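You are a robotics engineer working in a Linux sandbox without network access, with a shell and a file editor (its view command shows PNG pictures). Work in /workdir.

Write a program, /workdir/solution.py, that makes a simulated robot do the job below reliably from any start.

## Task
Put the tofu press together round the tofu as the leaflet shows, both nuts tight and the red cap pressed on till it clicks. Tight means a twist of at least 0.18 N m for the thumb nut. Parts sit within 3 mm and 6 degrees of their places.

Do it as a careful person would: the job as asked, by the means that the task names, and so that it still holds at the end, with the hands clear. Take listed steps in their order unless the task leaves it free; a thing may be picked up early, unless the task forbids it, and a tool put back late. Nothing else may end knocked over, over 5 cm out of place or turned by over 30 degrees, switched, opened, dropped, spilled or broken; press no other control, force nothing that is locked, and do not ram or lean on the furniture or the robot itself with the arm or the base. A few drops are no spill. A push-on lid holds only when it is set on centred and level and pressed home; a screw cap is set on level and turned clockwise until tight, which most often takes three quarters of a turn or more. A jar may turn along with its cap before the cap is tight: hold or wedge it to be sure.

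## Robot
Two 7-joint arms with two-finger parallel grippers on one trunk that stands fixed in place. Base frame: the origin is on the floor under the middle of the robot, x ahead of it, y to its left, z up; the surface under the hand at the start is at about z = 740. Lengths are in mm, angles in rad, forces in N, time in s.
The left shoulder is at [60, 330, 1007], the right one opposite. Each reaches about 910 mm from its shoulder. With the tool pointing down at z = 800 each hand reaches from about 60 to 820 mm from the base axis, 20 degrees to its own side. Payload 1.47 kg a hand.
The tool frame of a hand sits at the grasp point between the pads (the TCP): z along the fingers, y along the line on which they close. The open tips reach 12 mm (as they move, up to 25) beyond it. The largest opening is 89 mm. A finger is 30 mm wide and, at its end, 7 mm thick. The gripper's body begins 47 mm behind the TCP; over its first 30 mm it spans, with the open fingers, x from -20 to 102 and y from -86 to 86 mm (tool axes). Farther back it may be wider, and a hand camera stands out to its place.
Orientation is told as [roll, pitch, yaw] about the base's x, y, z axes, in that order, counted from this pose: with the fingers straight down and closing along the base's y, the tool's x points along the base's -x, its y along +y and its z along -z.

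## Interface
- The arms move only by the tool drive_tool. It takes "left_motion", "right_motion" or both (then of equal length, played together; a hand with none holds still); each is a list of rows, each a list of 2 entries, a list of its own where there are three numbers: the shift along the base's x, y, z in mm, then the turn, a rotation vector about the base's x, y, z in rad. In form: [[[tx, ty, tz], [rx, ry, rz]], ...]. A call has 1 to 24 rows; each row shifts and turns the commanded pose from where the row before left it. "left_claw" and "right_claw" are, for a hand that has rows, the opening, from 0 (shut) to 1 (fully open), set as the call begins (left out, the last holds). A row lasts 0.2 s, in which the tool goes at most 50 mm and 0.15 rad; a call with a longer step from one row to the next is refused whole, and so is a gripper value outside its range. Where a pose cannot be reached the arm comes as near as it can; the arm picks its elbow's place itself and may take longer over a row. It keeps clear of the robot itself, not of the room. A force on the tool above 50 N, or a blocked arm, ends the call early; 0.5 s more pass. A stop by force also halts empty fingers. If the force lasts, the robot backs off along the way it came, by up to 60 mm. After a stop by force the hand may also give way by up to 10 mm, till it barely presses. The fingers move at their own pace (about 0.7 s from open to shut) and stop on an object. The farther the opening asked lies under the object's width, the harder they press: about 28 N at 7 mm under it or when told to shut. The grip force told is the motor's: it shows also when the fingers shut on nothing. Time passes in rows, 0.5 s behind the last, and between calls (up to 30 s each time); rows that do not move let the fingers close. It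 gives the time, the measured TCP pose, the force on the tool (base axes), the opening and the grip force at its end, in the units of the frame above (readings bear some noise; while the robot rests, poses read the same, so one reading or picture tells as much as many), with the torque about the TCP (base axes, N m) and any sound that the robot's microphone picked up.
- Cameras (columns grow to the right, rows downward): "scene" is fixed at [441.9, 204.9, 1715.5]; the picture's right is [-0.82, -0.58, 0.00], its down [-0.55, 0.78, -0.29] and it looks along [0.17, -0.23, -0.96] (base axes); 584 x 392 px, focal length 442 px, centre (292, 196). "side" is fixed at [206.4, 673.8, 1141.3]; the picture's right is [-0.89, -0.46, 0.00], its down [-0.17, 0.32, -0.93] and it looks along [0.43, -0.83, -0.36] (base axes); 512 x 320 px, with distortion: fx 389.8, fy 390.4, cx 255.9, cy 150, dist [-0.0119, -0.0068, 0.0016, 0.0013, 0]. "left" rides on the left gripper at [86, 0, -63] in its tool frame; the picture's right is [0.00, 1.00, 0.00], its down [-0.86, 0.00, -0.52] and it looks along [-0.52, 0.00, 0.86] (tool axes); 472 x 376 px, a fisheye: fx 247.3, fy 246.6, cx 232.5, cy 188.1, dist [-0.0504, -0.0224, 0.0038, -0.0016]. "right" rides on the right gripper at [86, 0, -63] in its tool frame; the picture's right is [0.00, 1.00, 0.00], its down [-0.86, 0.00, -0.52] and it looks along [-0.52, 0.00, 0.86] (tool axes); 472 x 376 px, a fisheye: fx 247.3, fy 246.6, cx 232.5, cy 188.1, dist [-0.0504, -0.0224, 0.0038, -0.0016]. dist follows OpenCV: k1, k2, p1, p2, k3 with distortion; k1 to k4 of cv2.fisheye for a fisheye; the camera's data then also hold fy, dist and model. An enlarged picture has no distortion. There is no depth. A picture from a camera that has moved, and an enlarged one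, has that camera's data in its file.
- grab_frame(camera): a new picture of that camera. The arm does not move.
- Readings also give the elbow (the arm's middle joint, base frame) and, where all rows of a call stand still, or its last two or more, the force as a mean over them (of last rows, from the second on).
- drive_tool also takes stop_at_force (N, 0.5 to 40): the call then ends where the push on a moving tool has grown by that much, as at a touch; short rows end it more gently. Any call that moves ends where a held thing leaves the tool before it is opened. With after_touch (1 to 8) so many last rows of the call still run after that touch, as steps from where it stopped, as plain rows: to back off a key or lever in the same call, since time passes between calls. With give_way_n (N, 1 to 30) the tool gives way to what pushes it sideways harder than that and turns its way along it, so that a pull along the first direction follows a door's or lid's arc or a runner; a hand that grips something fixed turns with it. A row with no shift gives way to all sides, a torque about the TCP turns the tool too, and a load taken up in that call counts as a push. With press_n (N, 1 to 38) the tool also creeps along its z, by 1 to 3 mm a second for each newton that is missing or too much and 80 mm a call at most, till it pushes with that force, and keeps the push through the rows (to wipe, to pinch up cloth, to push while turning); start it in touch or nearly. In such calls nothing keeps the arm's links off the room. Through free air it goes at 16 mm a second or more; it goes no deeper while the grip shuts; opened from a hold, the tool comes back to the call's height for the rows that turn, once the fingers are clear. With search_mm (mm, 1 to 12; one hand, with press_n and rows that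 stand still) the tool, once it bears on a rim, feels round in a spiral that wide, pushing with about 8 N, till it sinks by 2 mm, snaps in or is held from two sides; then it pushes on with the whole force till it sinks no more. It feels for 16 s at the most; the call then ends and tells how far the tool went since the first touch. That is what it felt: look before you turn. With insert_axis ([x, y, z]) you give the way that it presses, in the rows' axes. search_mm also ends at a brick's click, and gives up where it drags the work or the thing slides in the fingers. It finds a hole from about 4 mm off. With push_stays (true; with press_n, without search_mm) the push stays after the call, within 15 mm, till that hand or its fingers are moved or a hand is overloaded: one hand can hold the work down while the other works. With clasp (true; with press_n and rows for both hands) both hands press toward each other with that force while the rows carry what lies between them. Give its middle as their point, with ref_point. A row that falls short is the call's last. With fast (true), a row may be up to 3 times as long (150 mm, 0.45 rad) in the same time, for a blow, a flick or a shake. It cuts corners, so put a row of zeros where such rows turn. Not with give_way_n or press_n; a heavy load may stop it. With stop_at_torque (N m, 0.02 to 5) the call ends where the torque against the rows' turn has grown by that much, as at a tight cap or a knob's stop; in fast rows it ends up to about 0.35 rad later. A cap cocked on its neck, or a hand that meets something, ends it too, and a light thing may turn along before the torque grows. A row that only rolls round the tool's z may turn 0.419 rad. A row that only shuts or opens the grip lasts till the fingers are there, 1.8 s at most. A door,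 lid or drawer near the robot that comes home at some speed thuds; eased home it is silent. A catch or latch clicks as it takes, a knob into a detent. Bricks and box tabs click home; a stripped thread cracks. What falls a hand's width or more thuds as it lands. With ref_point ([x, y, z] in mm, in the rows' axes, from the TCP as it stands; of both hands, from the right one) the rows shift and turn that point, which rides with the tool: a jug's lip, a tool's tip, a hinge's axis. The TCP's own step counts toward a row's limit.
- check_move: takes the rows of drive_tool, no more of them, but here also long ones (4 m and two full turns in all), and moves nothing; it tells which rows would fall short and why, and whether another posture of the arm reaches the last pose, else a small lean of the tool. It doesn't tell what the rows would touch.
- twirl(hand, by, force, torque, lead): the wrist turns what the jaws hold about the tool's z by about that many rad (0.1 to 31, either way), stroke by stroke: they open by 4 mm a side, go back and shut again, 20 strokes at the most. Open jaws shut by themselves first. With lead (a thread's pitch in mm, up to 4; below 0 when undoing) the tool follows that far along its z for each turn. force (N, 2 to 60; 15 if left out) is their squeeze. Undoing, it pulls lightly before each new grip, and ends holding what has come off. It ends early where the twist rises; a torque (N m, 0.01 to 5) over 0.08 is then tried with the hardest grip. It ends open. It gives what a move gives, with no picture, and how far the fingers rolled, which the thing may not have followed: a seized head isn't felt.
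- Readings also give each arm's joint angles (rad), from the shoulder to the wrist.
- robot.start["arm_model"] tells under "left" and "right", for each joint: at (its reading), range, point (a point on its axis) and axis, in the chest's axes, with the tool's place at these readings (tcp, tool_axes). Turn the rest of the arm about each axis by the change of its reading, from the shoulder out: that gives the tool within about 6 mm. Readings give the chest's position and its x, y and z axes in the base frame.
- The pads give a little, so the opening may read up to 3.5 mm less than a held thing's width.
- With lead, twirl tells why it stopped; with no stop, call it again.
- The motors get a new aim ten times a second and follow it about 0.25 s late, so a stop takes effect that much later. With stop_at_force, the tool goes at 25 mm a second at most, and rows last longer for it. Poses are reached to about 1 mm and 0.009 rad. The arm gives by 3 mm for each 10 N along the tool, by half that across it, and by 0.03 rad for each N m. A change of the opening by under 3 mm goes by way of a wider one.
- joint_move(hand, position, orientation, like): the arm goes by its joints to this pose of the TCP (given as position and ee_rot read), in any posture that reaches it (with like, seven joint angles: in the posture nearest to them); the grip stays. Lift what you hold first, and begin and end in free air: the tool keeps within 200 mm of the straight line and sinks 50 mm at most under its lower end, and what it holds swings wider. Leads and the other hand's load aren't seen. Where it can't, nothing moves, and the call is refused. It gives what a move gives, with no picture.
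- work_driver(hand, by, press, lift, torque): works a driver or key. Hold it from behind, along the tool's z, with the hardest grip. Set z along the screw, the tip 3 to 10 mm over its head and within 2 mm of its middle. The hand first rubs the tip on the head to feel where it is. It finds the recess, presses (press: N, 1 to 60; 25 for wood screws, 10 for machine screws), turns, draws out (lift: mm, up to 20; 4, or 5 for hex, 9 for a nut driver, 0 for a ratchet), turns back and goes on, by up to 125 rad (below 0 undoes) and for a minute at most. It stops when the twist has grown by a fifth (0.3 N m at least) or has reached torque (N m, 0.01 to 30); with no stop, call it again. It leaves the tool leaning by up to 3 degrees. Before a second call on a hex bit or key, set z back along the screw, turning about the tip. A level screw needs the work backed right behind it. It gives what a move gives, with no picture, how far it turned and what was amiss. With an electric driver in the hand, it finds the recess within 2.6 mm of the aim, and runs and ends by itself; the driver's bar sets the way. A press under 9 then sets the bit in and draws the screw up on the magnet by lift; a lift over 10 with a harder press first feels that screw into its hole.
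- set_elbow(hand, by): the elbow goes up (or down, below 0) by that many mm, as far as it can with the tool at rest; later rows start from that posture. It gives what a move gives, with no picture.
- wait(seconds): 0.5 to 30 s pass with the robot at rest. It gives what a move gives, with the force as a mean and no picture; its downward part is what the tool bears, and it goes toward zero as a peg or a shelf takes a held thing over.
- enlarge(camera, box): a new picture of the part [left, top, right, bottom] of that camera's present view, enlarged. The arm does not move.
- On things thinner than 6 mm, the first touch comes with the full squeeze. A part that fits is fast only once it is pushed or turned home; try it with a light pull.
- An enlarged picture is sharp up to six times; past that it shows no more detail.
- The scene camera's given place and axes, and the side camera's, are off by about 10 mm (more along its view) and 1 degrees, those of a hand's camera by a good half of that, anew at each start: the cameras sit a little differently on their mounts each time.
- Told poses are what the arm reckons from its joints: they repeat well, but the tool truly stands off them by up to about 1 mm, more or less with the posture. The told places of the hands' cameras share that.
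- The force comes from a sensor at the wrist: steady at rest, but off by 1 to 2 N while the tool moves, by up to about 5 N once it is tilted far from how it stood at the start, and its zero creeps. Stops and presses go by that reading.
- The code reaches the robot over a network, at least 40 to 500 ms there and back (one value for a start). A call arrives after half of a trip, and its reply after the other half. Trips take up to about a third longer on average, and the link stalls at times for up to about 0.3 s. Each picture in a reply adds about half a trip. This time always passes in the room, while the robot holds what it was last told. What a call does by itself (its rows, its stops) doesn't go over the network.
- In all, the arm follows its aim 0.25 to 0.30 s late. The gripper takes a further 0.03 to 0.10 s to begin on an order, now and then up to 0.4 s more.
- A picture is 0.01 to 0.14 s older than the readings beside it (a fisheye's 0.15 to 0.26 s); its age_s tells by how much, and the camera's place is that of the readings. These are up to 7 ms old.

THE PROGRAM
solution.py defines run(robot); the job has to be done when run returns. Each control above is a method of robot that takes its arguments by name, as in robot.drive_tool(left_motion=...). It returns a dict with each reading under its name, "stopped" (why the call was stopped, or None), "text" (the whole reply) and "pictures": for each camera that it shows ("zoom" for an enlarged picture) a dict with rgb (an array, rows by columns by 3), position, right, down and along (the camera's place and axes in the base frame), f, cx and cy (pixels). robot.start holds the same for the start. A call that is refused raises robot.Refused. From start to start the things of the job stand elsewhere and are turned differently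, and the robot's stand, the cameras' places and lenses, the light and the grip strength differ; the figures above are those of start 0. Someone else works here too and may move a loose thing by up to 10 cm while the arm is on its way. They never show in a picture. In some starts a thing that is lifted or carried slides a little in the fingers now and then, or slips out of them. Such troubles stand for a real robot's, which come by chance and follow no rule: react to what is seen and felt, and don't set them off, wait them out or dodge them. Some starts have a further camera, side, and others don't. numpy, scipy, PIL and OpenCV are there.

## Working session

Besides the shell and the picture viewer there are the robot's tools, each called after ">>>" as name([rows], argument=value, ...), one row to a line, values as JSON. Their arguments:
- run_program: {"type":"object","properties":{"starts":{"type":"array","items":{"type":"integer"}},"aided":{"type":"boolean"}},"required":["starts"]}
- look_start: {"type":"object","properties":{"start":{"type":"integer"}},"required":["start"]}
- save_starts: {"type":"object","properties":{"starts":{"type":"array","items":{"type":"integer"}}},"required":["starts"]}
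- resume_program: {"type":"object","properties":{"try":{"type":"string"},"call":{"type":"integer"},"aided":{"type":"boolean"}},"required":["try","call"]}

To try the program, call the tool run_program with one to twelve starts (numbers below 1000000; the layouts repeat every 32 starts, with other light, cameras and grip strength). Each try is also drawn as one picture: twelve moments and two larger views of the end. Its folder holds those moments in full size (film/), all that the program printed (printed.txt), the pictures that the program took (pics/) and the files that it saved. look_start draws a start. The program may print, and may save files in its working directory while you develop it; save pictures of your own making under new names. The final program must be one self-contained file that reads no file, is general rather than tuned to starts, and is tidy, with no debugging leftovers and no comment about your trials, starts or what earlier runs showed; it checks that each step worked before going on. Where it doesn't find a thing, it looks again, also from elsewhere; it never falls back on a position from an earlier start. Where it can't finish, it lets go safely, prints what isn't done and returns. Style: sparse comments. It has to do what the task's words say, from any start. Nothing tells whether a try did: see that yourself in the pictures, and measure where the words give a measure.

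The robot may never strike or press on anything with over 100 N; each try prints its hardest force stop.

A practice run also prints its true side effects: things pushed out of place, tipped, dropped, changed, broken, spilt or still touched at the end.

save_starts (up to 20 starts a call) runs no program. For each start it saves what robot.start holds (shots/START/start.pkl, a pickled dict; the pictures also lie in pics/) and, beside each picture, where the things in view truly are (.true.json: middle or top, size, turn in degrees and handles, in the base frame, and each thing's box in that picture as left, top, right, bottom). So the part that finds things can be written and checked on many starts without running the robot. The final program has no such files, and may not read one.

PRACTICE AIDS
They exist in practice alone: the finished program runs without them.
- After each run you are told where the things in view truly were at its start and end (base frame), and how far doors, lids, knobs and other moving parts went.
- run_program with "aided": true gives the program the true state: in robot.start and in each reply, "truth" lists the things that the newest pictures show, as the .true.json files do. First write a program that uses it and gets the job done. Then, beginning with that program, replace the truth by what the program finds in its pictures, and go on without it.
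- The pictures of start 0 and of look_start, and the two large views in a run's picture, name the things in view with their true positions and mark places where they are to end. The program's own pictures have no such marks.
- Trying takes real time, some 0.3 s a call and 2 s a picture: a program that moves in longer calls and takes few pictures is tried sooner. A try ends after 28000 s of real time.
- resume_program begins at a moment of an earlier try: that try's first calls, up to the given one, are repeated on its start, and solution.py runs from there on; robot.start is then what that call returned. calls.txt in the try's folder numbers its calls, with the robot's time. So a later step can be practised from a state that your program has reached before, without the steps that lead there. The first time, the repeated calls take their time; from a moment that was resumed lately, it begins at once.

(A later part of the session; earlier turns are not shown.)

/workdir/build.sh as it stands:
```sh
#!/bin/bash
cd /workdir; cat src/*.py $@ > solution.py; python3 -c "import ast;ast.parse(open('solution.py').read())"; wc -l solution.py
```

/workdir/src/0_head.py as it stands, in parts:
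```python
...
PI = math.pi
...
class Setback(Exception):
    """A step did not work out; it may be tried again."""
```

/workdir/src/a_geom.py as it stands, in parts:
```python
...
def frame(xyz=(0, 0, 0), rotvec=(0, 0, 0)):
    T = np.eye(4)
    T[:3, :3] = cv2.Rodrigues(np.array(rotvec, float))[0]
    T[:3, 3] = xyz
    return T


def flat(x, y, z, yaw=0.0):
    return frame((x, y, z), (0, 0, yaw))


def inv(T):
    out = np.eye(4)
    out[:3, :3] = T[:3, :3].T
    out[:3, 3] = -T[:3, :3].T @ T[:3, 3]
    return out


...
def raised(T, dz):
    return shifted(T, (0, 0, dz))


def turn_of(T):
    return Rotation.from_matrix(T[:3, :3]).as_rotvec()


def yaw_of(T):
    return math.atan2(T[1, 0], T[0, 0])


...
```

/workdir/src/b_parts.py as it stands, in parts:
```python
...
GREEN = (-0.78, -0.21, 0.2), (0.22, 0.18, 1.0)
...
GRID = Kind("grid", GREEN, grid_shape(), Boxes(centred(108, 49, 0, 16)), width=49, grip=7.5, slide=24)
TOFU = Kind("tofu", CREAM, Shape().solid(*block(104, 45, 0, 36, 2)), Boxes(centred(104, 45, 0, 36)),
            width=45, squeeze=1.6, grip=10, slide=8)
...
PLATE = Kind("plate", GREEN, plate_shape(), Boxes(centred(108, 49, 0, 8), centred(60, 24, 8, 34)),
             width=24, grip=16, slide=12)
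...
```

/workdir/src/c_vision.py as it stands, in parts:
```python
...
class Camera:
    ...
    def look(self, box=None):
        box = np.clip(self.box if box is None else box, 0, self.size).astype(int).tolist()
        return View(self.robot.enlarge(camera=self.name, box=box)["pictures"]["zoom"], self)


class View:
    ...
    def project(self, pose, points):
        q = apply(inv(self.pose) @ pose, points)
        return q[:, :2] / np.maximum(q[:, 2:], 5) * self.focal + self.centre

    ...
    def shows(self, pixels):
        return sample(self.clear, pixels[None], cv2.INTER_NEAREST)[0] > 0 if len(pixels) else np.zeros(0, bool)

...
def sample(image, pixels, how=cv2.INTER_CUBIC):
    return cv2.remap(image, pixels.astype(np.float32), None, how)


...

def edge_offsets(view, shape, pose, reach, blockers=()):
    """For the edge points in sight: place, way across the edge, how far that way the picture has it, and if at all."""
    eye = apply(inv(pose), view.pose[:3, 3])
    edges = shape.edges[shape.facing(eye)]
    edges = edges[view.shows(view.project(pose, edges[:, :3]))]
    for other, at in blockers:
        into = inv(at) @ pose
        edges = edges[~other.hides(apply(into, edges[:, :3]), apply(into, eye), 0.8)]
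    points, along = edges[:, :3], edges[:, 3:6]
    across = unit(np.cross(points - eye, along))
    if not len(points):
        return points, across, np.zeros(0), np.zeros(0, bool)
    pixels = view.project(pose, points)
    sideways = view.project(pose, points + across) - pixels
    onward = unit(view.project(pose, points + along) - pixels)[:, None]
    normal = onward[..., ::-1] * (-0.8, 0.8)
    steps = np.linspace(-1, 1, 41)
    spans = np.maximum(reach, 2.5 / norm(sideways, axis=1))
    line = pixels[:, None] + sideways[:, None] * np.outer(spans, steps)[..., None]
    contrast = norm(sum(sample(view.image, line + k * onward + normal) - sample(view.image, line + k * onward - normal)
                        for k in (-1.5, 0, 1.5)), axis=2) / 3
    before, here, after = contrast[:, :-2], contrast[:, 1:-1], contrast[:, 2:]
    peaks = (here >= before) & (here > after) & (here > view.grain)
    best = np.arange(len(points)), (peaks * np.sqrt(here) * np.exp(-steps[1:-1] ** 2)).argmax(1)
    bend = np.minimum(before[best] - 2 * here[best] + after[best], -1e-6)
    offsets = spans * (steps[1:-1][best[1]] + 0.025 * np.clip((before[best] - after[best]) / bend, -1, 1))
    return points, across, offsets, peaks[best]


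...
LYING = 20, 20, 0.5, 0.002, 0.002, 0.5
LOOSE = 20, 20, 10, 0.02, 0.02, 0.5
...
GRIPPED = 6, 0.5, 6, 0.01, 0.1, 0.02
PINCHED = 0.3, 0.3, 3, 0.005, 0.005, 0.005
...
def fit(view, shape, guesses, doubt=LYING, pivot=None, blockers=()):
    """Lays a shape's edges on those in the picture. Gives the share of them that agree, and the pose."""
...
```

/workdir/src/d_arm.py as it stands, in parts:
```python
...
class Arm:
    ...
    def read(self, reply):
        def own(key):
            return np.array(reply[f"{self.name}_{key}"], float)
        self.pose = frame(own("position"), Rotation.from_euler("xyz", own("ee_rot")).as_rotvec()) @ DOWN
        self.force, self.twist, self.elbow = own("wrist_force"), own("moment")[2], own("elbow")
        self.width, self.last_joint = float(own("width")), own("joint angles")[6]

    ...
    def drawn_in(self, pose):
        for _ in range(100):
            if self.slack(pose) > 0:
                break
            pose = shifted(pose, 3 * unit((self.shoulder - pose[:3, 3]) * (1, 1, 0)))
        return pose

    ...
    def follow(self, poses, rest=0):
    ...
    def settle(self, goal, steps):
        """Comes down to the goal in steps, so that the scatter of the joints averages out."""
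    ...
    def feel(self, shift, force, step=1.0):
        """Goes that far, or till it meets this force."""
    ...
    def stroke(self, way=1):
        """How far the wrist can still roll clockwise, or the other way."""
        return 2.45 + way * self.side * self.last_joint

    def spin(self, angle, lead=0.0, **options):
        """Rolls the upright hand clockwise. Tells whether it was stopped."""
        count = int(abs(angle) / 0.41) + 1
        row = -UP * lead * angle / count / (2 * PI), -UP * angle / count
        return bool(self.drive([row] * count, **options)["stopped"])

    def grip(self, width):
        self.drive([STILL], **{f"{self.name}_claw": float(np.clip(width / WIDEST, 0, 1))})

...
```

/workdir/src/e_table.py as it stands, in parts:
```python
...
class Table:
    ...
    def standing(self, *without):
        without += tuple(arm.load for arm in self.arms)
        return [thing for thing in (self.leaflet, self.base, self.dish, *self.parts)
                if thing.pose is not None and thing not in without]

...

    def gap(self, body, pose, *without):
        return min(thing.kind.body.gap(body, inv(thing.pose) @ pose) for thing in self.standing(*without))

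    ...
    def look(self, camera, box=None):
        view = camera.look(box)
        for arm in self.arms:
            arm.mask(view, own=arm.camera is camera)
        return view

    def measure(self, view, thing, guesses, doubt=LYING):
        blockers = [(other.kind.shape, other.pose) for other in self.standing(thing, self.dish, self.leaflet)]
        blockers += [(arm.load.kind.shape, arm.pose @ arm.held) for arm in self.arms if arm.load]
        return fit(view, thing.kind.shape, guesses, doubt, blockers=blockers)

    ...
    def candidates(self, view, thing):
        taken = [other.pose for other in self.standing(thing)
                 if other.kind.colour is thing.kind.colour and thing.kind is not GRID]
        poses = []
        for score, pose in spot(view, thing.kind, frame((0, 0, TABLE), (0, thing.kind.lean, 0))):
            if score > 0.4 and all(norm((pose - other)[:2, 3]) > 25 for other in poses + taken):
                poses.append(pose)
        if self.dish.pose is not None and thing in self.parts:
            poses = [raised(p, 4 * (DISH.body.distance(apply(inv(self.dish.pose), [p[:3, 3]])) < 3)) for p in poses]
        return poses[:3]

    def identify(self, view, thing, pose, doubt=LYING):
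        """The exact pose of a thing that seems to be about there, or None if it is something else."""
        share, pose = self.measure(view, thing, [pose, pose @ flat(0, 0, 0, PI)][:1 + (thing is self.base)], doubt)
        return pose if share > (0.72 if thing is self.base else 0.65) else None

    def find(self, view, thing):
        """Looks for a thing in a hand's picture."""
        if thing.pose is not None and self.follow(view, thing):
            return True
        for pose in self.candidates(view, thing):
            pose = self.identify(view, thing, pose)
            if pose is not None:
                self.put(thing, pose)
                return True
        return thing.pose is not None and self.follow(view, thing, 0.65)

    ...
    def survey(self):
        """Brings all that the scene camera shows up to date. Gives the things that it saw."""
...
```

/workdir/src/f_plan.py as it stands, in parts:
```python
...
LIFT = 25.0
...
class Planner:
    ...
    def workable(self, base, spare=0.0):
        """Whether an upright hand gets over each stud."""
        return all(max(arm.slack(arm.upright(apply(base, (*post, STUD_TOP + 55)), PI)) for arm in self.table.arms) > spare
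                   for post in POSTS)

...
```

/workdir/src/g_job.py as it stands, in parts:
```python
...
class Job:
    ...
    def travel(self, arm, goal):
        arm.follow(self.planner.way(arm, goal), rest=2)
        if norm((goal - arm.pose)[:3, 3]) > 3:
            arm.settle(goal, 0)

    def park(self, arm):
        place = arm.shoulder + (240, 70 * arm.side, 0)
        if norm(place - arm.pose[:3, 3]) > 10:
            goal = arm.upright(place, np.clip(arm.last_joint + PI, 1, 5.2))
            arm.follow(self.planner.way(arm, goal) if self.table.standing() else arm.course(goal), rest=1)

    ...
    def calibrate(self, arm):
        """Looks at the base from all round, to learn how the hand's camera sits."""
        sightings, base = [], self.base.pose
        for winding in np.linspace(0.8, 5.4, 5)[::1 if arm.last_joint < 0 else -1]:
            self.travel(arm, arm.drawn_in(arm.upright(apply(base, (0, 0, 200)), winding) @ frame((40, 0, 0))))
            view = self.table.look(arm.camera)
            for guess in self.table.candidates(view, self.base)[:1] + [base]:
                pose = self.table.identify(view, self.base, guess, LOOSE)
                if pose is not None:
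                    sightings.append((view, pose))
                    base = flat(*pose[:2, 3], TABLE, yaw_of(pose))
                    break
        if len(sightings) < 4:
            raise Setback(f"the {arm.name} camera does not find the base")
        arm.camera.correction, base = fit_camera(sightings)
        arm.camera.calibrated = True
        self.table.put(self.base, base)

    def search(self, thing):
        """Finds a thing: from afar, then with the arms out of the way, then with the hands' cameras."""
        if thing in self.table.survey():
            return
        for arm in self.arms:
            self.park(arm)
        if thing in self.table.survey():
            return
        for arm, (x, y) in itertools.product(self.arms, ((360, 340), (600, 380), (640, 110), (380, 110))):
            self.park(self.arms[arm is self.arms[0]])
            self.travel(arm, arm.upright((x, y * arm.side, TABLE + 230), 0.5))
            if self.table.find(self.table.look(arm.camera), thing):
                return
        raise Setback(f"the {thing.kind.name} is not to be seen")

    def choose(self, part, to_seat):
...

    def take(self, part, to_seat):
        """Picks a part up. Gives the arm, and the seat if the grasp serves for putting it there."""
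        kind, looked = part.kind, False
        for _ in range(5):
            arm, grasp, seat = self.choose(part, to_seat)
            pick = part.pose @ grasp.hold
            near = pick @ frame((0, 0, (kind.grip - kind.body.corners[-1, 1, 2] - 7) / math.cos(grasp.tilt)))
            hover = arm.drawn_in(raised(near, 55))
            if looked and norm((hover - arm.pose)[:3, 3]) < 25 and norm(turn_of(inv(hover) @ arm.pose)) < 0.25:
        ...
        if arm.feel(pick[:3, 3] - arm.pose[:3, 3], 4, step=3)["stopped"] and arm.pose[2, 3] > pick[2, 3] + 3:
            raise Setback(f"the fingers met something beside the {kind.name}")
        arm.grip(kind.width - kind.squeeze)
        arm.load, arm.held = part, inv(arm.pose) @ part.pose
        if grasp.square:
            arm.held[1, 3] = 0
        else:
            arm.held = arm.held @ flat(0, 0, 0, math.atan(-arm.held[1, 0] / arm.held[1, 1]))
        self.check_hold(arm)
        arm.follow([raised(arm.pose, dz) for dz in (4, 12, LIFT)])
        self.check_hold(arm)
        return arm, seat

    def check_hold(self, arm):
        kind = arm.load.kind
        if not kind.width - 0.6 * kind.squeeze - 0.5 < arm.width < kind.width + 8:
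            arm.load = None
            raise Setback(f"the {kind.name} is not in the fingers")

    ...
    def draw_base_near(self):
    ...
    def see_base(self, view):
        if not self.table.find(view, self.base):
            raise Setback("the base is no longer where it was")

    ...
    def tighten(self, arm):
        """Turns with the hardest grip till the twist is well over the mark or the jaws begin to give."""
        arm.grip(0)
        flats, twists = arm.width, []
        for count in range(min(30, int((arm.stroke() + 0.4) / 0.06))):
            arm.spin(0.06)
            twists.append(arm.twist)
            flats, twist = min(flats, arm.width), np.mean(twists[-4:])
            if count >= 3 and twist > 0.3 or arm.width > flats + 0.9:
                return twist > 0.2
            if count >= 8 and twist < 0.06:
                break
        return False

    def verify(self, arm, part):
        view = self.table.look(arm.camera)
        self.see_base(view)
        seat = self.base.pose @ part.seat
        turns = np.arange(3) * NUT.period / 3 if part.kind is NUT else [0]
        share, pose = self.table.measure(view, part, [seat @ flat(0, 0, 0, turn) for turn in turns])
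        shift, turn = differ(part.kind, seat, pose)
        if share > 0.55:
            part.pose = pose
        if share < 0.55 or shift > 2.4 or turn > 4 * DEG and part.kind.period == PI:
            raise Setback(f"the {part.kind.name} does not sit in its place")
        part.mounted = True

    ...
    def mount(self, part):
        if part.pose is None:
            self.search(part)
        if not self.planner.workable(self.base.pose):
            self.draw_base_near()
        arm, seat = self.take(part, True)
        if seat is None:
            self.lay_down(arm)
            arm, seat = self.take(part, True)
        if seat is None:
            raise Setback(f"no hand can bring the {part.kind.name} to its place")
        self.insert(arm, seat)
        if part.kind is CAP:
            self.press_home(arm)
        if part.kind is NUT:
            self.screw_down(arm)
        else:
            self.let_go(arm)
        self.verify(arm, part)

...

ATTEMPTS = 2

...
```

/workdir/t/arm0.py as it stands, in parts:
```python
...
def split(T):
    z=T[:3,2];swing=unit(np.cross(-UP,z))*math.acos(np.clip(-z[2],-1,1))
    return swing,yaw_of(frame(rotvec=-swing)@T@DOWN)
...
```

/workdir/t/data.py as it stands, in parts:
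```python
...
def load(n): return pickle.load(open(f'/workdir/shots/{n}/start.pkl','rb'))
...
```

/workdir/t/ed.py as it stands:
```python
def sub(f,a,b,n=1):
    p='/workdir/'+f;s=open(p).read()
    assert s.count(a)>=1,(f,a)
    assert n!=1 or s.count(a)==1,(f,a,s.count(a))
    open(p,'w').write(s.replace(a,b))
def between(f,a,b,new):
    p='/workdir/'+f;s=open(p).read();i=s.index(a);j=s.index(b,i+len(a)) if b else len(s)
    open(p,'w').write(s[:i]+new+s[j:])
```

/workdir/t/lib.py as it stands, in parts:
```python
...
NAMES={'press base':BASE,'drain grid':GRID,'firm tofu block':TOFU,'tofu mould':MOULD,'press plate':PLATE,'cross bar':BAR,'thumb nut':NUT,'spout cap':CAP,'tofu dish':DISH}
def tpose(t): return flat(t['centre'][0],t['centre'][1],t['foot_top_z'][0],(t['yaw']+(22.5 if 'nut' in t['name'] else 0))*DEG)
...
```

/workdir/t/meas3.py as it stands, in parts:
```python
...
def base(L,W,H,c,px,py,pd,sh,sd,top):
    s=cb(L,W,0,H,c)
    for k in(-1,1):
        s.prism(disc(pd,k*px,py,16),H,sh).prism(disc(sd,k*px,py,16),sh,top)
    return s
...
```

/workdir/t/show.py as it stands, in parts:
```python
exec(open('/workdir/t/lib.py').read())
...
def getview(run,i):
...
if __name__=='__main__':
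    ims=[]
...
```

```bash
cd /workdir; cat > t/tr.sh <<'E'
#!/bin/bash
# tr.sh RUN.START from to
d=$(ls -d /workdir/runs/$(printf %03d ${1%.*})_start${1#*.})
awk -F'[][ ]' -v a=$2 -v b=$3 '$2>=a && $2<=b' $d/trace.txt | sed 's/ el \[[^]]*\]//; s/{.stop_at_force.: /f/; s/{.stop_at_torque.: /t/; s/{.[a-z]*_claw.: /claw /; s/stopped in row/STOP/; s/ (.* hand): the \(force\|torque\)[a-z ]\{0,12\}//' | grep -v "look\|leaflet\|dish" | cut -c1-170
E
chmod +x t/tr.sh; t/tr.sh 15.5 216 272;  t/tr.sh 15.5 315 350
```

```text
[216 358s]   . l 2 [ 0.1 -0.2 -1.7]  [660.4, 60.9, 914.1] F [-0.4, 0.0, 0.1] M 0.02 w 31.6 25.1 j7 1.96 
[217 359s]   . l 2 [ 0.1 -0.1 -2.2]  [660.2, 60.9, 911.9] F [-0.4, -0.2, 0.1] M 0.02 w 31.6 24.8 j7 1.96 
[218 360s]   . l 2 [ 0.1 -0.1 -2.1]  [660.1, 60.9, 909.5] F [-0.5, -0.2, 0.0] M 0.02 w 31.6 24.5 j7 1.958 
[219 362s]   . l 10 [  0.    0.  -14.9] f3} [661.0, 59.9, 904.6] F [0.8, -0.5, -3.5] M 0.0 w 31.3 24.1 j7 1.957 STOP 4
[219 362s] -- screw_down left real 543
[220 365s]   . l 11 [ 0.   0.  -0.9] t0.1} [660.8, 61.1, 904.0] F [0.7, 1.9, -3.2] M -0.01 w 31.3 24.0 j7 -2.183 
[221 366s]   . l 1 [0. 0. 0.] claw 42.4} [660.5, 60.1, 905.4] F [-0.4, -0.1, 0.1] M 0.01 w 42.9 0.0 j7 -2.19 
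[222 369s]   . l 10 [0. 0. 0.]  [660.9, 60.5, 905.7] F [-0.2, 0.2, 0.3] M 0.02 w 42.9 0.1 j7 1.503 
[223 370s]   . l 1 [0. 0. 0.] claw 28.4} [660.0, 61.0, 905.6] F [-2.8, 1.3, 0.9] M -0.01 w 31.3 8.4 j7 1.503 
[224 373s]   . l 10 [ 0.   0.  -0.8] t0.1} [660.4, 60.8, 904.3] F [-3.2, 1.9, 0.4] M 0.05 w 31.3 7.9 j7 -2.215 
[225 374s]   . l 1 [0. 0. 0.] claw 42.4} [660.5, 60.7, 904.3] F [-0.3, 0.1, 0.1] M 0.02 w 42.1 0.2 j7 -2.215 
[226 376s]   . l 10 [0. 0. 0.]  [660.4, 60.8, 904.0] F [-0.1, 0.0, 0.2] M 0.01 w 42.1 0.0 j7 1.487 
[227 378s]   . l 1 [0. 0. 0.] claw 28.4} [659.9, 60.4, 903.8] F [-3.6, 1.4, 0.7] M 0.0 w 31.3 7.8 j7 1.487 
[228 381s]   . l 10 [ 0.   0.  -0.8] t0.1} [660.8, 61.2, 902.8] F [0.6, 1.7, 0.1] M 0.03 w 31.6 8.2 j7 -2.227 
[229 382s]   . l 1 [0. 0. 0.] claw 42.4} [660.1, 60.2, 903.2] F [-0.2, -0.1, 0.2] M 0.01 w 42.1 0.1 j7 -2.225 
[230 384s]   . l 10 [0. 0. 0.]  [660.4, 59.4, 903.1] F [-0.6, -0.3, 0.6] M 0.02 w 42.1 0.0 j7 1.473 
[231 386s]   . l 1 [0. 0. 0.] claw 28.4} [660.1, 61.0, 903.4] F [-3.4, 1.6, 0.9] M -0.02 w 31.3 8.3 j7 1.471 
[232 389s]   . l 10 [ 0.   0.  -0.8] t0.1} [660.6, 61.2, 902.4] F [1.2, 1.7, 0.2] M -0.01 w 31.3 7.9 j7 -2.227 
[233 390s]   . l 1 [0. 0. 0.] claw 42.4} [660.6, 60.4, 902.5] F [-0.5, -0.1, 0.1] M 0.01 w 42.1 0.1 j7 -2.225 
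[234 393s]   . l 10 [0. 0. 0.]  [660.5, 61.7, 902.2] F [-0.5, 0.0, 0.1] M 0.01 w 42.1 0.0 j7 1.48 
[235 394s]   . l 1 [0. 0. 0.] claw 28.4} [660.2, 61.3, 902.3] F [-3.0, 1.3, 0.6] M 0.01 w 31.6 8.7 j7 1.478 
[236 396s]   . l 10 [ 0.   0.  -0.8] t0.1} [660.5, 61.0, 901.0] F [0.8, 2.2, 0.2] M 0.02 w 31.6 8.3 j7 -2.222 
[237 397s]   . l 1 [0. 0. 0.] claw 42.4} [660.0, 60.2, 901.4] F [-0.4, 0.0, 0.0] M 0.02 w 42.1 0.1 j7 -2.224 
[238 400s]   . l 10 [0. 0. 0.]  [660.3, 59.8, 901.5] F [-0.4, -0.1, 0.3] M 0.01 w 42.1 0.0 j7 1.484 
[239 401s]   . l 1 [0. 0. 0.] claw 28.4} [659.9, 60.7, 901.5] F [-1.7, 0.6, 0.6] M 0.03 w 31.3 8.1 j7 1.482 
[240 404s]   . l 10 [ 0.   0.  -0.8] t0.1} [661.0, 61.3, 900.5] F [1.6, 1.3, 0.4] M 0.0 w 31.3 8.2 j7 -2.234 
[241 405s]   . l 1 [0. 0. 0.] claw 42.4} [660.6, 60.6, 900.8] F [-0.4, 0.1, 0.1] M 0.01 w 42.1 0.1 j7 -2.236 
[242 408s]   . l 10 [0. 0. 0.]  [660.9, 60.2, 900.2] F [-0.3, 0.1, 0.2] M 0.01 w 42.1 0.0 j7 1.477 
[243 409s]   . l 1 [0. 0. 0.] claw 28.4} [660.2, 60.3, 899.9] F [-3.1, 0.8, 0.7] M 0.01 w 31.3 8.7 j7 1.475 
[244 411s]   . l 10 [ 0.   0.  -0.8] t0.1} [661.5, 61.7, 898.9] F [1.5, 1.3, 0.2] M 0.0 w 31.6 8.1 j7 -2.224 
[245 412s]   . l 1 [0. 0. 0.] claw 42.4} [660.6, 60.3, 899.6] F [-0.3, 0.0, 0.1] M 0.02 w 42.1 0.1 j7 -2.22 
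[246 415s]   . l 10 [0. 0. 0.]  [661.0, 60.3, 899.9] F [-0.4, -0.2, 0.2] M 0.02 w 42.1 0.1 j7 1.464 
[247 416s]   . l 1 [0. 0. 0.] claw 28.4} [660.3, 60.7, 899.8] F [-2.9, 0.6, 0.5] M 0.04 w 31.6 8.8 j7 1.464 
[248 419s]   . l 10 [ 0.   0.  -0.8] t0.1} [661.2, 61.4, 898.7] F [1.1, 1.4, 0.0] M -0.02 w 31.6 7.8 j7 -2.21 
[249 420s]   . l 1 [0. 0. 0.] claw 42.4} [660.6, 60.9, 898.8] F [-0.2, 0.0, 0.0] M 0.02 w 42.1 0.1 j7 -2.211 
[250 422s]   . l 10 [0. 0. 0.]  [660.4, 60.5, 898.3] F [-0.6, -0.3, 0.4] M 0.01 w 42.1 0.1 j7 1.477 
[251 424s]   . l 1 [0. 0. 0.] claw 28.4} [660.1, 60.4, 898.8] F [-0.5, 0.4, 0.4] M 0.03 w 31.3 8.0 j7 1.477 
[252 426s]   . l 10 [ 0.   0.  -0.8] t0.1} [661.3, 61.7, 897.7] F [2.3, 2.5, -0.1] M 0.05 w 31.6 8.8 j7 -2.215 
[253 427s]   . l 1 [0. 0. 0.] claw 42.4} [660.8, 60.7, 897.5] F [-0.1, 0.0, 0.3] M 0.01 w 42.1 0.0 j7 -2.213 
[254 430s]   . l 10 [0. 0. 0.]  [661.0, 59.9, 898.6] F [-0.2, 0.1, 0.6] M 0.01 w 42.1 0.1 j7 1.475 
[255 431s]   . l 1 [0. 0. 0.] claw 28.4} [660.1, 60.5, 897.8] F [-0.1, -0.2, 0.2] M 0.0 w 31.3 7.9 j7 1.473 
[256 434s]   . l 10 [ 0.   0.  -0.8] t0.1} [660.8, 61.3, 896.9] F [-0.2, 0.4, 0.1] M -0.12 w 31.6 10.1 j7 -1.482 STOP 10
[256 434s] -- tighten left real 700
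[257 435s]   . l 1 [0. 0. 0.] claw 0.0} [660.7, 61.2, 896.9] F [-1.6, -1.4, 0.1] M -0.11 w 31.6 26.9 j7 -1.475 
[258 436s]   . l 1 [0. 0. 0.]  [660.7, 61.2, 896.9] F [-2.6, -2.3, 0.8] M 0.2 w 31.6 27.0 j7 -1.517 
[259 437s]   . l 1 [0. 0. 0.]  [660.7, 61.2, 896.9] F [-2.6, -2.4, 0.1] M 0.27 w 31.6 26.3 j7 -1.571 
[260 438s]   . l 1 [0. 0. 0.]  [660.8, 61.3, 896.9] F [-3.7, -2.3, 0.8] M 0.29 w 31.6 26.5 j7 -1.627 
[261 438s]   . l 1 [0. 0. 0.]  [660.9, 61.5, 896.9] F [-2.4, -2.2, 0.7] M 0.41 w 31.6 26.7 j7 -1.679 
[262 439s]   . l 1 [0. 0. 0.]  [660.9, 61.5, 896.9] F [0.3, -1.7, 0.2] M 0.35 w 31.3 26.5 j7 -1.735 
[263 440s]   . l 1 [0. 0. 0.] claw 43.4} [661.0, 61.6, 896.9] F [-0.1, -0.2, 0.1] M 0.01 w 43.5 0.0 j7 -1.749 
[264 442s]   . l 5 [ 0.  0. 65.]  [661.0, 62.2, 962.2] F [-0.2, 0.2, 0.1] M 0.01 w 43.5 0.0 j7 -1.735 
[264 442s] -- verify left nut real 720
[265 442s]    moved thumb nut [662.  62. 876.] 83.0 0
[265 442s]    fit base 0.96 [675.4 -25.  739.9] -75.1 [-0. -0.] d [0.1 1.8 0.1] err [-0.7  1.   0.4] 0.9 tilt 0
[265 442s]    fit nut 0.90 [660.9  61.7 866.9] -73.9 [-0. -0.] d [ 0.5 -0.4 -0. ] err [-1.1 -0.3 -0.1] 0.6 tilt 0
[266 442s] == mount nut real 725
[266 442s] -- take nut real 725
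[267 442s] chose left tilt 0 cost 0.00 relay
[268 449s]   . l 17 [-241.   242.4 -117.6]  [419.7, 304.4, 844.7] F [-0.3, 0.0, 0.2] M 0.01 w 43.5 0.0 j7 -1.719 
[269 450s]   . l 1 [0. 0. 0.] claw 49.4} [419.7, 304.3, 844.7] F [-0.4, 0.1, 0.2] M 0.01 w 49.7 0.0 j7 -1.719 
[270 450s]    fit nut 0.89 [420.5 306.  740. ] 27.8 [-0.  0.] d [0.5 1.4 0. ] err [-0.5  0.   0. ] -0.7 tilt 0
[271 450s] chose left tilt 0 cost 0.00 relay
[272 452s]   . l 4 [  0.8   1.7 -51.1]  [420.9, 306.5, 793.2] F [-0.2, 0.1, 0.2] M 0.02 w 49.7 0.0 j7 -1.791 
[315 528s]   . r 10 [ 0.   0.  -0.8] t0.1} [705.9, -109.5, 900.4] F [0.1, 0.5, -0.2] M 0.01 w 31.3 8.2 j7 2.262 
[316 529s]   . r 1 [0. 0. 0.] claw 42.4} [705.9, -109.5, 900.5] F [0.3, 0.4, -0.2] M -0.02 w 42.1 0.0 j7 2.262 
[317 532s]   . r 10 [0. 0. 0.]  [706.4, -109.9, 900.8] F [0.2, 0.4, 0.1] M -0.02 w 42.1 0.0 j7 -1.477 
[318 533s]   . r 1 [0. 0. 0.] claw 28.4} [705.9, -109.7, 900.5] F [-0.7, 0.3, 0.0] M 0.0 w 31.3 8.6 j7 -1.475 
[319 535s]   . r 10 [ 0.   0.  -0.8] t0.1} [705.8, -109.6, 899.7] F [-0.1, 0.5, -0.4] M 0.02 w 31.3 8.2 j7 2.253 
[320 536s]   . r 1 [0. 0. 0.] claw 42.4} [705.9, -109.7, 899.8] F [0.1, 0.3, -0.2] M -0.01 w 42.1 0.1 j7 2.251 
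[321 539s]   . r 10 [0. 0. 0.]  [706.5, -109.6, 899.6] F [0.2, 0.1, 0.0] M -0.02 w 42.1 0.0 j7 -1.468 
[322 541s]   . r 1 [0. 0. 0.] claw 28.4} [706.0, -109.7, 899.2] F [-0.1, 0.3, 0.0] M 0.0 w 31.3 9.1 j7 -1.468 
[323 544s]   . r 10 [ 0.   0.  -0.8] t0.1} [705.9, -109.9, 898.9] F [-0.1, 0.4, -0.1] M -0.04 w 31.3 8.2 j7 2.244 
[324 545s]   . r 1 [0. 0. 0.] claw 42.4} [705.9, -110.0, 898.9] F [0.1, 0.5, 0.0] M 0.0 w 42.1 0.1 j7 2.244 
[325 548s]   . r 10 [0. 0. 0.]  [706.0, -110.1, 898.1] F [0.4, 0.7, -0.4] M 0.0 w 42.1 0.2 j7 -1.489 
[326 549s]   . r 1 [0. 0. 0.] claw 28.4} [705.9, -108.9, 899.5] F [-0.5, 0.8, 1.3] M -0.01 w 31.3 8.3 j7 -1.489 
[327 552s]   . r 10 [ 0.   0.  -0.8] t0.1} [705.4, -110.3, 899.0] F [-2.7, 0.0, 2.3] M 0.01 w 31.3 8.1 j7 2.265 
[328 553s]   . r 1 [0. 0. 0.] claw 42.4} [705.4, -110.4, 898.8] F [0.1, 0.5, -0.1] M -0.01 w 42.1 0.1 j7 2.269 
[329 556s]   . r 12 [0. 0. 0.]  [706.4, -109.9, 897.5] F [0.5, 0.4, -0.2] M -0.01 w 42.1 0.0 j7 -2.208 
[330 557s]   . r 1 [0. 0. 0.] claw 28.4} [706.0, -109.9, 897.0] F [-0.1, 0.0, -0.2] M 0.02 w 31.3 8.9 j7 -2.203 
[331 560s]   . r 12 [ 0.   0.  -0.9] t0.1} [706.1, -109.3, 896.4] F [0.0, -0.1, 0.2] M 0.02 w 31.3 7.8 j7 2.211 
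[332 561s]   . r 1 [0. 0. 0.] claw 42.4} [706.0, -109.2, 896.5] F [0.2, 0.5, 0.1] M 0.0 w 42.1 0.0 j7 2.211 
[333 564s]   . r 10 [0. 0. 0.]  [705.9, -109.3, 896.0] F [0.2, 0.7, -0.2] M 0.0 w 42.1 0.1 j7 -1.51 
[334 565s]   . r 1 [0. 0. 0.] claw 28.4} [705.6, -109.4, 896.0] F [-0.3, -0.1, -0.3] M 0.01 w 31.3 7.9 j7 -1.508 
[335 568s]   . r 10 [ 0.   0.  -0.8] t0.1} [706.0, -109.9, 895.4] F [-2.0, -1.1, -0.2] M 0.01 w 31.3 8.2 j7 2.241 
[336 569s]   . r 1 [0. 0. 0.] claw 42.4} [706.5, -109.2, 895.1] F [0.5, 0.5, -0.1] M -0.01 w 42.1 0.2 j7 2.244 
[337 572s]   . r 10 [0. 0. 0.]  [705.9, -109.8, 894.8] F [0.4, 0.3, 0.0] M -0.01 w 42.1 0.1 j7 -1.478 
[338 573s]   . r 1 [0. 0. 0.] claw 28.4} [705.7, -109.7, 895.2] F [-0.3, 0.0, 0.2] M 0.0 w 31.3 8.9 j7 -1.475 
[339 574s]   . r 10 [ 0.   0.  -0.8] t0.1} [705.8, -109.8, 894.4] F [1.3, 1.2, 0.2] M -0.13 w 31.6 9.7 j7 -0.548 STOP 4
[339 574s] -- tighten right real 918
[340 576s]   . r 1 [0. 0. 0.] claw 0.0} [705.8, -109.8, 894.5] F [1.2, 1.2, 0.0] M -0.05 w 31.6 26.9 j7 -0.546 
[341 577s]   . r 1 [0. 0. 0.]  [705.7, -109.9, 894.5] F [-1.1, 0.2, -0.2] M 0.27 w 31.6 26.1 j7 -0.499 
[342 578s]   . r 1 [0. 0. 0.]  [705.6, -109.9, 894.5] F [0.6, 0.3, -1.9] M -0.01 w 31.6 26.5 j7 -0.44 
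[343 579s]   . r 1 [0. 0. 0.]  [705.1, -109.7, 894.7] F [-1.6, -0.1, -2.4] M 0.35 w 31.6 25.9 j7 -0.389 
[344 580s]   . r 1 [0. 0. 0.]  [705.6, -109.9, 894.6] F [-0.5, 0.6, -2.3] M 0.4 w 31.3 26.4 j7 -0.332 
[345 581s]   . r 1 [0. 0. 0.]  [704.8, -109.7, 894.7] F [-2.4, 0.0, -2.3] M 0.49 w 31.3 26.2 j7 -0.279 
[346 583s]   . r 1 [0. 0. 0.] claw 43.4} [705.9, -109.4, 894.1] F [0.2, 0.5, 0.1] M -0.01 w 43.5 0.0 j7 -0.26 
[347 585s]   . r 5 [ 0.  0. 65.]  [705.2, -109.7, 959.6] F [0.3, 0.4, -0.3] M -0.01 w 43.5 0.1 j7 -0.241 
[347 585s] -- verify right nut real 946
[348 585s]    moved thumb nut [ 705. -109.  876.] -83.0 0
[348 585s]    fit base 0.95 [676.7 -26.6 739.8] -75.6 [-0.  0.] d [ 0.6  0.5 -0.1] err [ 0.7 -0.6  0.3] 0.4 tilt 0
[348 585s]    fit nut 0.99 [ 706.5 -109.6  866.7] -61.1 [-0. -0.] d [ 0.2  0.2 -0.2] err [ 1.5 -0.6 -0.3] -0.6 tilt 0
[348 585s] -- clear_hands real 947
[349 590s]   . r 19 [-405.2 -290.3   47.4]  [300.9, -400.9, 1006.6] F [0.4, 0.5, 0.1] M -0.01 w 43.5 0.0 j7 0.119 
[349 590s] -- clear_hands real 950
```

```bash
cd /workdir; wc -l runs/0{05,06,07,08,09,10,11}*/printed.txt; tail -n 75 runs/011_start0/printed.txt | cut -c1-200; python3 -c "
import pickle;d=pickle.load(open('runs/015_start5/v062.pkl','rb'))
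for t in d['truth']:
    if 'nut' in t['name'] or 'cap' in t['name']: print(t)"
```

```text
   51 runs/005_start0/printed.txt
  103 runs/006_start0/printed.txt
   25 runs/007_start0/printed.txt
   19 runs/008_start0/printed.txt
   68 runs/009_start0/printed.txt
   82 runs/010_start0/printed.txt
   26 runs/011_start0/printed.txt
  374 total
-0.95 [0.33 0.1  0.28 0.1 ] [-2.8 -0.3 -0.1] 31.6 27.4
-1.08 [0.33 0.39 0.23 0.26] [4.3 0.9 0. ] 31.6 28.4
-1.19 [0.27 0.25 0.22 0.21] [0.4 3.  0.3] 32.4 28.3
-1.31 [0.17 0.27 0.19 0.24] [3.2 3.6 0.4] 33.1 27.7
-1.44 [0.05 0.17 0.01 0.03] [-1.7 -0.3  1.3] 33.9 27.9
-1.56 [-0.05  0.04 -0.1  -0.06] [-2.1  1.3  0.3] 33.9 27.7
   T press base [645.0, -28.0, 807.0] -90.0 0 [740.0, 875.0]
   T thumb nut [653.0, 60.0, 876.0] -85.0 0 [867.0, 885.0]
   T thumb nut [799.0, -270.0, 749.0] -136.0 0 [740.0, 758.0]
-1.69 [-0.05 -0.13 -0.14 -0.05] [-0.3  0.1  0.3] 33.1 28.3
-1.81 [-0.16 -0.25 -0.24 -0.27] [-2.3  0.3  0.4] 32.0 27.9
-1.91 [0.35 0.36 0.22 0.18] [1.6 1.5 2.1] 31.6 27.6
-2.04 [0.14 0.18 0.09 0.23] [1.  0.1 0.4] 32.8 27.9
   T press base [645.0, -28.0, 807.0] -91.0 0 [740.0, 875.0]
   T thumb nut [654.0, 60.0, 876.0] -87.0 0 [867.0, 885.0]
   T thumb nut [799.0, -270.0, 749.0] -136.0 0 [740.0, 758.0]
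-2.16 [0.29 0.14 0.14 0.02] [3.5 1.3 0.3] 33.5 27.7
-2.28 [ 0.04 -0.06 -0.08  0.05] [-0.3  0.7  0.4] 33.9 28.3
-2.4 [-0.11 -0.18  0.02 -0.16] [ 0.1 -1.1  5.1] 33.5 27.6
-2.53 [-0.18 -0.13 -0.25 -0.03] [-1.   0.7  0.2] 32.8 28.2
   T press base [645.0, -28.0, 807.0] -91.0 0 [740.0, 875.0]
   T thumb nut [654.0, 60.0, 876.0] -86.0 0 [867.0, 885.0]
   T thumb nut [799.0, -270.0, 749.0] -136.0 0 [740.0, 758.0]
498 grip [652.9  58.1 898.6] F [-0.1 -0.5  0.3] M [ 0.07 -0.02  0.  ] w 44.9 0.1
499 up err [-0.3  0.8 -0.2] [652.6  58.9 928.4] F [ 0.2 -0.5  0.1] M [0.07 0.03 0.  ] w 44.9 0.0
                                                                                                                                                                                                        
{'name': 'thumb nut', 'centre': [705.0, -109.0, 876.0], 'size': [34.0, 34.0, 18.0], 'yaw': -83.0, 'tilt': 0, 'foot_top_z': [867.0, 885.0]}
{'name': 'thumb nut', 'centre': [662.0, 61.0, 876.0], 'size': [34.0, 34.0, 18.0], 'yaw': 83.0, 'tilt': 0, 'foot_top_z': [867.0, 885.0]}
{'name': 'spout cap', 'centre': [641.0, -86.0, 780.0], 'size': [20.0, 20.0, 20.0], 'yaw': -64.0, 'tilt': 0, 'foot_top_z': [770.0, 790.0]}
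```

```bash
cd /workdir; cut -c1-170 runs/010_start0/printed.txt | tail -n 60; sed -n '/^def run/,$p' runs/010_start0/solution.py | head -50
```

```text
[1.086, 1.428, -1.782, 1.155, 1.52, 1.82, 3.065]
331 grip [652.6  58.8 901.4] F [ 0.5 -1.3  0.3] M [-0.04  0.02  0.01] w 31.2 8.1
335 turn [652.8  58.6 900.5] F [ 3.1 -2.7 -0.1] M [0.06 0.03 0.03] w 31.2 8.3
119.7475974559784
340 back [652.5  59.2 901. ] F [ 0.1 -0.2  0.2] M [ 0.03  0.02 -0.01] w 40.2 0.0
[1.086, 1.428, -1.78, 1.154, 1.518, 1.817, 3.06]
341 grip [652.5  58.7 901. ] F [-0.1 -1.8  0.5] M [ 0.04 -0.06  0.  ] w 31.2 8.5
345 turn [652.7  58.9 899.9] F [ 0.4  0.2 -1.7] M [0.   0.03 0.  ] w 31.2 8.3
145.44813060760498
352 back [652.3  58.8 899.7] F [ 0.  -0.2  0.5] M [ 0.02  0.   -0.01] w 40.2 0.1
[1.091, 1.417, -1.761, 1.159, 1.501, 1.805, 3.06]
353 grip [652.1  58.6 899.7] F [ 0.3 -0.7  0.2] M [0.   0.04 0.  ] w 31.2 8.9
356 turn [652.9  58.4 898.6] F [ 2.7 -2.   0.4] M [-0.03 -0.05  0.02] w 31.2 8.1
172.35865330696106
362 back [652.8  58.9 899. ] F [ 0.3 -0.1  0.2] M [0.   0.05 0.  ] w 40.2 0.1
[1.086, 1.435, -1.785, 1.157, 1.527, 1.819, 3.058]
363 grip [652.8  58.7 899.2] F [ 0.5 -0.4  0.5] M [ 0.03  0.07 -0.01] w 31.6 8.4
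366 turn [652.8  58.9 898.4] F [ 0.2 -0.9  0.2] M [ 0.15  0.04 -0.01] w 31.2 8.0
196.19258642196655
   T press base [645.0, -29.0, 807.0] -90.0 0 [740.0, 875.0]
   T thumb nut [653.0, 59.0, 876.0] 158.0 0 [867.0, 885.0]
   T thumb nut [799.0, -270.0, 749.0] -136.0 0 [740.0, 758.0]
371 back [652.8  59.4 898.9] F [0.2 0.  0.7] M [-0.01  0.03 -0.01] w 40.2 0.0
373 grip [652.7  58.9 898.9] F [0.2 0.  0. ] M [-0.06  0.04 -0.01] w 31.2 27.9
378 slow [652.8  58.7 898.3] F [ 0.3 -0.4  0.4] M [ 0.1   0.06 -0.1 ] w 31.2 27.4 stopped in row 20 (left hand): the torque grew by the amount asked; the commanded pose i
-0.40659265358979396
380 step [652.8  58.7 898.3] F [ 0.8 -0.7  0.7] M [0.06 0.1  0.06] w 31.2 27.5
-0.4385926535897936
381 step [652.8  58.6 898.3] F [ 0.5 -0.5  0.4] M [0.05 0.07 0.08] w 31.2 27.5
-0.4805926535897938
383 step [652.8  58.6 898.3] F [ 0.3 -0.3  0.2] M [0.   0.03 0.08] w 31.2 27.5
-0.5165926535897937
385 step [652.8  58.6 898.3] F [ 0.4 -0.5  0.7] M [-0.01  0.05  0.11] w 31.2 27.2
-0.5565926535897935
387 step [652.8  58.6 898.3] F [ 0.8 -1.1  0.4] M [ 0.19 -0.05  0.11] w 31.2 27.7
-0.6005926535897934
389 step [652.8  58.6 898.2] F [-0.3 -0.8 -0.2] M [ 0.35 -0.28  0.1 ] w 31.2 27.0
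-0.6365926535897933
390 step [652.8  58.7 898.1] F [-1.7 -1.6  0.8] M [ 0.34 -0.11  0.  ] w 31.2 27.3
-0.6785926535897933
392 step [652.7  58.7 898. ] F [ 1.2 -0.6  0. ] M [-0.17  0.31  0.14] w 31.6 27.2
-0.7165926535897934
394 step [652.7  58.6 897.9] F [ 0.8  1.  -0.1] M [-0.19 -0.09  0.24] w 31.6 27.8
-0.7575926535897928
396 step [652.7  58.7 897.8] F [-1.4 -1.5  0.2] M [0.17 0.06 0.09] w 31.6 27.8
-0.795592653589793
398 step [652.7  58.7 897.8] F [-2.5 -1.8  0.3] M [ 0.31 -0.13  0.13] w 31.6 27.9
-0.8345926535897932
400 step [652.8  58.8 897.8] F [-2.2 -1.   0.2] M [ 0.24 -0.26  0.22] w 31.6 27.2
-0.8725926535897931
401 step [652.7  59.  897.8] F [-2.  -0.7  0.3] M [ 0.14 -0.1   0.18] w 31.6 27.1
-0.9115926535897934
403 step [652.9  59.1 897.8] F [-1.4 -1.2  0.5] M [ 0.1  -0.08  0.24] w 31.6 27.3
-0.9515926535897934
   T press base [645.0, -29.0, 807.0] -90.0 0 [740.0, 875.0]
   T thumb nut [653.0, 59.0, 876.0] -75.0 0 [867.0, 885.0]
   T thumb nut [799.0, -270.0, 749.0] -136.0 0 [740.0, 758.0]
405 grip [652.9  59.  898.2] F [ 0.1 -0.4  0.3] M [ 0.05  0.02 -0.01] w 44.9 0.0
407 up err [-0.6 -0.4  0.1] [652.3  58.6 928.3] F [ 0.2 -0.4  0.2] M [0.06 0.02 0.  ] w 44.9 0.0
                                                                                                                                                                          
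def run(robot):
    L,R=Arm(robot,'left'),Arm(robot,'right');rad=math.radians
    t=time.time()
    def roll(a,per=.41,**o):
        n=math.ceil(abs(a)/per)
        return L.drive([[[0,0,0],[0,0,a/n]]]*n,**o)
    print(L.joints)
    roll(-rad(45+22.5),tag='first',stop_at_torque=.15);print(L.joints)
    for i in range(7):
        L.grip(40,'');L.drive([[[0,0,-.9],[0,0,0]]]);roll(rad(270),tag='back');print(L.joints);L.grip(28.5);r=roll(-rad(270),tag='turn',stop_at_torque=.15);print(time.time()-t)
        if i in(0,6):L.shot('nut',(160,170,310,320))
        if r['stopped']:break
    L.grip(40,'');roll(rad(270),tag='back');L.grip(24)
    r=roll(-rad(270),per=.2,tag='slow',stop_at_torque=.1);print(yaw_of(L.pose))
    for i in range(14):
        r=L.drive([[[0,0,0],[0,0,-.04]]]+[STILL]*4,tag='step');print(yaw_of(L.pose))
        if 'heard' in r:break
    L.shot('nut',(160,170,310,320));L.grip(45)
    L.aim=L.pose.copy();L.go(raised(L.aim,30),rest=2,tag='up')
    print(' '*2000)
```

```bash
cd /workdir && cat > /tmp/p.py <<'E'
exec(open('/workdir/t/ed.py').read())
sub('src/c_vision.py','def edge_offsets(','''def slotted(view, pose):
    """Whether a green thing at this pose shows the slots of the grid."""
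    along, across = np.meshgrid(np.arange(-48, 48), np.arange(-14, 15, 2))
    pixels = view.project(pose, np.c_[along.ravel(), across.ravel(), np.full(along.size, 16)])
    shown = view.shows(pixels)
    light = sample(view.tone, pixels[None])[0, shown, 2]
    return shown.any() and abs(np.mean((light - light.mean()) * np.exp(2j * PI * along.ravel()[shown] / 12))) > 0.05


def edge_offsets(''')
f='src/e_table.py'
between(f,'    def identify(','    def find(','''    def identify(self, view, thing, pose, doubt=LYING):
        """The exact pose of a thing that seems to be about there, or None if it is something else."""
        share, pose = self.measure(view, thing, [pose], doubt)
        if thing is self.base and share < 0.93:
            share, pose = self.measure(view, thing, [pose, pose @ flat(0, 0, 0, PI)], doubt)
        if thing.kind.colour is GREEN and slotted(view, pose) != (thing.kind is GRID):
            return None
        return pose if share > (0.72 if thing is self.base else 0.65) else None

''')
sub(f,'''        taken = [other.pose for other in self.standing(thing)
                 if other.kind.colour is thing.kind.colour and thing.kind is not GRID]
''','''        taken = [other.pose for other in self.standing(thing) if other.kind.colour is thing.kind.colour]
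''')
sub(f,'''                return True
        for guess in guesses:
''','''                return True
        if thing.pose is not None and view.shows(view.project(thing.pose, thing.kind.body.points)).mean() < 0.8:
            return False
        for guess in guesses:
''')
sub(f,'    def gap(self','''    def pair_nuts(self):
        """Gives the left nut to the left stud."""
        a, b = self.parts[-2:]
        if not a.mounted and a.pose is not None and b.pose is not None:
            if (a.pose - b.pose)[1, 3] * (self.base.pose @ (a.seat - b.seat))[1, 3] < 0:
                a.seat, b.seat = b.seat, a.seat

    def gap(self''')
f='src/d_arm.py'
sub(f,'self.width, self.last_joint = float(own("width")), own("joint angles")[6]','self.width, self.squeeze = float(own("width")), float(own("grasp_force"))\n        self.last_joint = own("joint angles")[6]')
sub(f,'return 2.45 + way','return 2.65 + way')
f='src/g_job.py'
between(f,'    def search(','        for arm in self.arms:','''    def search(self, thing):
        """Finds a thing: from afar with the arms out of the way, then with the hands' cameras."""
''')
sub(f,'''            self.park(arm)
        if thing in self.table.survey():''','''            self.park(arm)
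        if thing in self.table.survey():''')
between(f,'    def take(','    def check_hold(','''    def approach(self, part, to_seat):
        """Brings open fingers to just over a part, by sight. Gives arm, grasp and seat."""
        kind, looked = part.kind, False
        for _ in range(8):
            arm, grasp, seat = self.choose(part, to_seat)
            depth = (kind.body.corners[-1, 1, 2] - kind.grip + 7) / math.cos(grasp.tilt)
            near = part.pose @ grasp.hold @ frame((0, 0, -depth))
            hover = arm.drawn_in(raised(near, 55))
            arrived = looked and norm((hover - arm.pose)[:2, 3]) < 25 and norm(turn_of(inv(hover) @ arm.pose)) < 0.25
            if not arrived:
                self.travel(arm, hover)
            if abs(arm.width - grasp.opening) > 2:
                arm.grip(grasp.opening)
            if arrived:
                arm.settle(near, 1)
            before, view = part.pose, self.table.look(arm.camera)
            looked = self.table.find(view, part)
            if arrived and looked and norm((part.pose - before)[:3, 3]) < 3:
                if kind.period < PI / 4:
                    part.pose = flat(*part.pose[:3, 3], yaw_of(before))
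                if norm(turn_of(inv(before) @ part.pose)) < 0.08:
                    return arm, grasp, seat
            if not arrived and not looked:
                raise Setback(f"the {kind.name} is no longer where it was")
            for other in self.table.standing(part):
                if not other.mounted and other.kind.body.gap(kind.body, inv(other.pose) @ part.pose) < 60:
                    self.table.follow(view, other, 0.85)
        raise Setback(f"the {kind.name} does not stay put")

    def take(self, part, to_seat):
        """Picks a part up. Gives the arm, and the seat if the grasp serves for putting it there."""
        kind = part.kind
        arm, grasp, seat = self.approach(part, to_seat)
        pick = part.pose @ grasp.hold
        if arm.feel((pick - arm.pose)[:3, 3], 4, step=3)["stopped"] and arm.pose[2, 3] > pick[2, 3] + 3:
            raise Setback(f"the fingers met something beside the {kind.name}")
        for extra in np.arange(0, 2.5, 0.35):
            arm.grip(kind.width - kind.squeeze - extra)
            if arm.squeeze > 3.3 or kind is not TOFU:
                break
        arm.load, arm.held = part, inv(arm.pose) @ part.pose
        if grasp.square:
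            arm.held[1, 3] = 0
        else:
            arm.held = arm.held @ flat(0, 0, 0, math.atan(-arm.held[1, 0] / arm.held[1, 1]))
        self.check_hold(arm)
        arm.follow([raised(arm.pose, dz) for dz in (4, 12, LIFT)], rest=1)
        self.see_load(arm)
        return arm, seat

    def see_load(self, arm):
        """Measures how the part lies in the fingers. Gives the picture."""
        self.check_hold(arm)
        kind, view = arm.load.kind, self.table.look(arm.camera)
        share, pose = fit(view, kind.shape, [arm.pose @ arm.held], GRIPPED if kind.period == PI else PINCHED, arm.pose)
        if share < 0.55:
            raise Setback(f"the {kind.name} has shifted in the fingers")
        arm.held = inv(arm.pose) @ pose
        return view

''')
between(f,'        self.check_hold(arm)\n        kind, view = arm.load.kind, self.table.look(arm.camera)\n        share, pose = fit(view, kind.shape, [arm.pose @ arm.held], GRIPPED if kind.period == PI else PINCHED, arm.pose)\n        if share < 0.55:\n            raise Setback(f"the {kind.name} has shifted in the fingers")\n        arm.held = inv(arm.pose) @ pose\n        self.see_base','        base = flat(','        self.see_base(self.see_load(arm))\n')
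between(f,'        flats, twists = arm.width, []','    def verify(','''        flats, twists = arm.width, []
        while arm.stroke() > -0.3 and len(twists) < 30:
            arm.spin(0.06)
            twists.append(arm.twist)
            flats, twist = min(flats, arm.width), np.mean(twists[-5:])
            if len(twists) > 6 and twist > 0.4 or arm.width > flats + 0.9:
                return twist > 0.2
            if len(twists) > 8 and twist < 0.06:
                break
        return False

''')
sub(f,'''        if not self.planner.workable(self.base.pose):
            self.draw_base_near()
''','''        if not self.planner.workable(self.base.pose):
            self.draw_base_near()
        self.table.pair_nuts()
''')
sub(f,'ATTEMPTS = 2','ATTEMPTS = 3')
E
python3 /tmp/p.py && cat > t/q2.py <<'E'
exec(open('/workdir/t/show.py').read().split("if __name__")[0])
def amp(view,pose):
    along, across = np.meshgrid(np.arange(-48, 48), np.arange(-14, 15, 2))
    pixels = view.project(pose, np.c_[along.ravel(), across.ravel(), np.full(along.size, 16)])
    shown = view.shows(pixels)
    light = sample(view.tone, pixels[None])[0, shown, 2]
    return shown.mean(),shown.any() and abs(np.mean((light - light.mean()) * np.exp(2j * PI * along.ravel()[shown] / 12)))
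for run in ('15.1','15.5'):
  out={GRID:[],PLATE:[]}
  for i in range(11,34):
    v,d=getview(run,i)
    for t in d['truth']:
        k=NAMES.get(t['name'])
        if k in (GRID,PLATE):
            q,p=fit(v,k.shape,[tpose(t)],LOOSE);s,a=amp(v,p)
            if s>.3: out[k].append((round(float(s),1),round(float(a),3)))
  for k in out: print(run,k.name,out[k])
E
python3 t/q2.py; ./build.sh t/debug.py
```

```text
15.1 grid [(1.0, 0.354), (1.0, 0.118), (1.0, 0.13), (1.0, 0.353)]
15.1 plate [(1.0, 0.005), (0.7, 0.01), (0.8, 0.016), (0.7, 0.004), (0.6, 0.004), (1.0, 0.002), (1.0, 0.004), (1.0, 0.012), (1.0, 0.002), (1.0, 0.01)]
15.5 grid [(1.0, 0.323), (0.8, 0.045), (1.0, 0.056), (0.9, 0.08), (1.0, 0.314), (1.0, 0.273), (1.0, 0.284)]
15.5 plate [(1.0, 0.004), (1.0, 0.01), (1.0, 0.012)]
1361 solution.py
```

```bash
cd /workdir && sed -i 's#/ 12))) > 0.05#/ 12))) > 0.03#' src/c_vision.py && ./build.sh t/debug.py
```

```text
1361 solution.py
```

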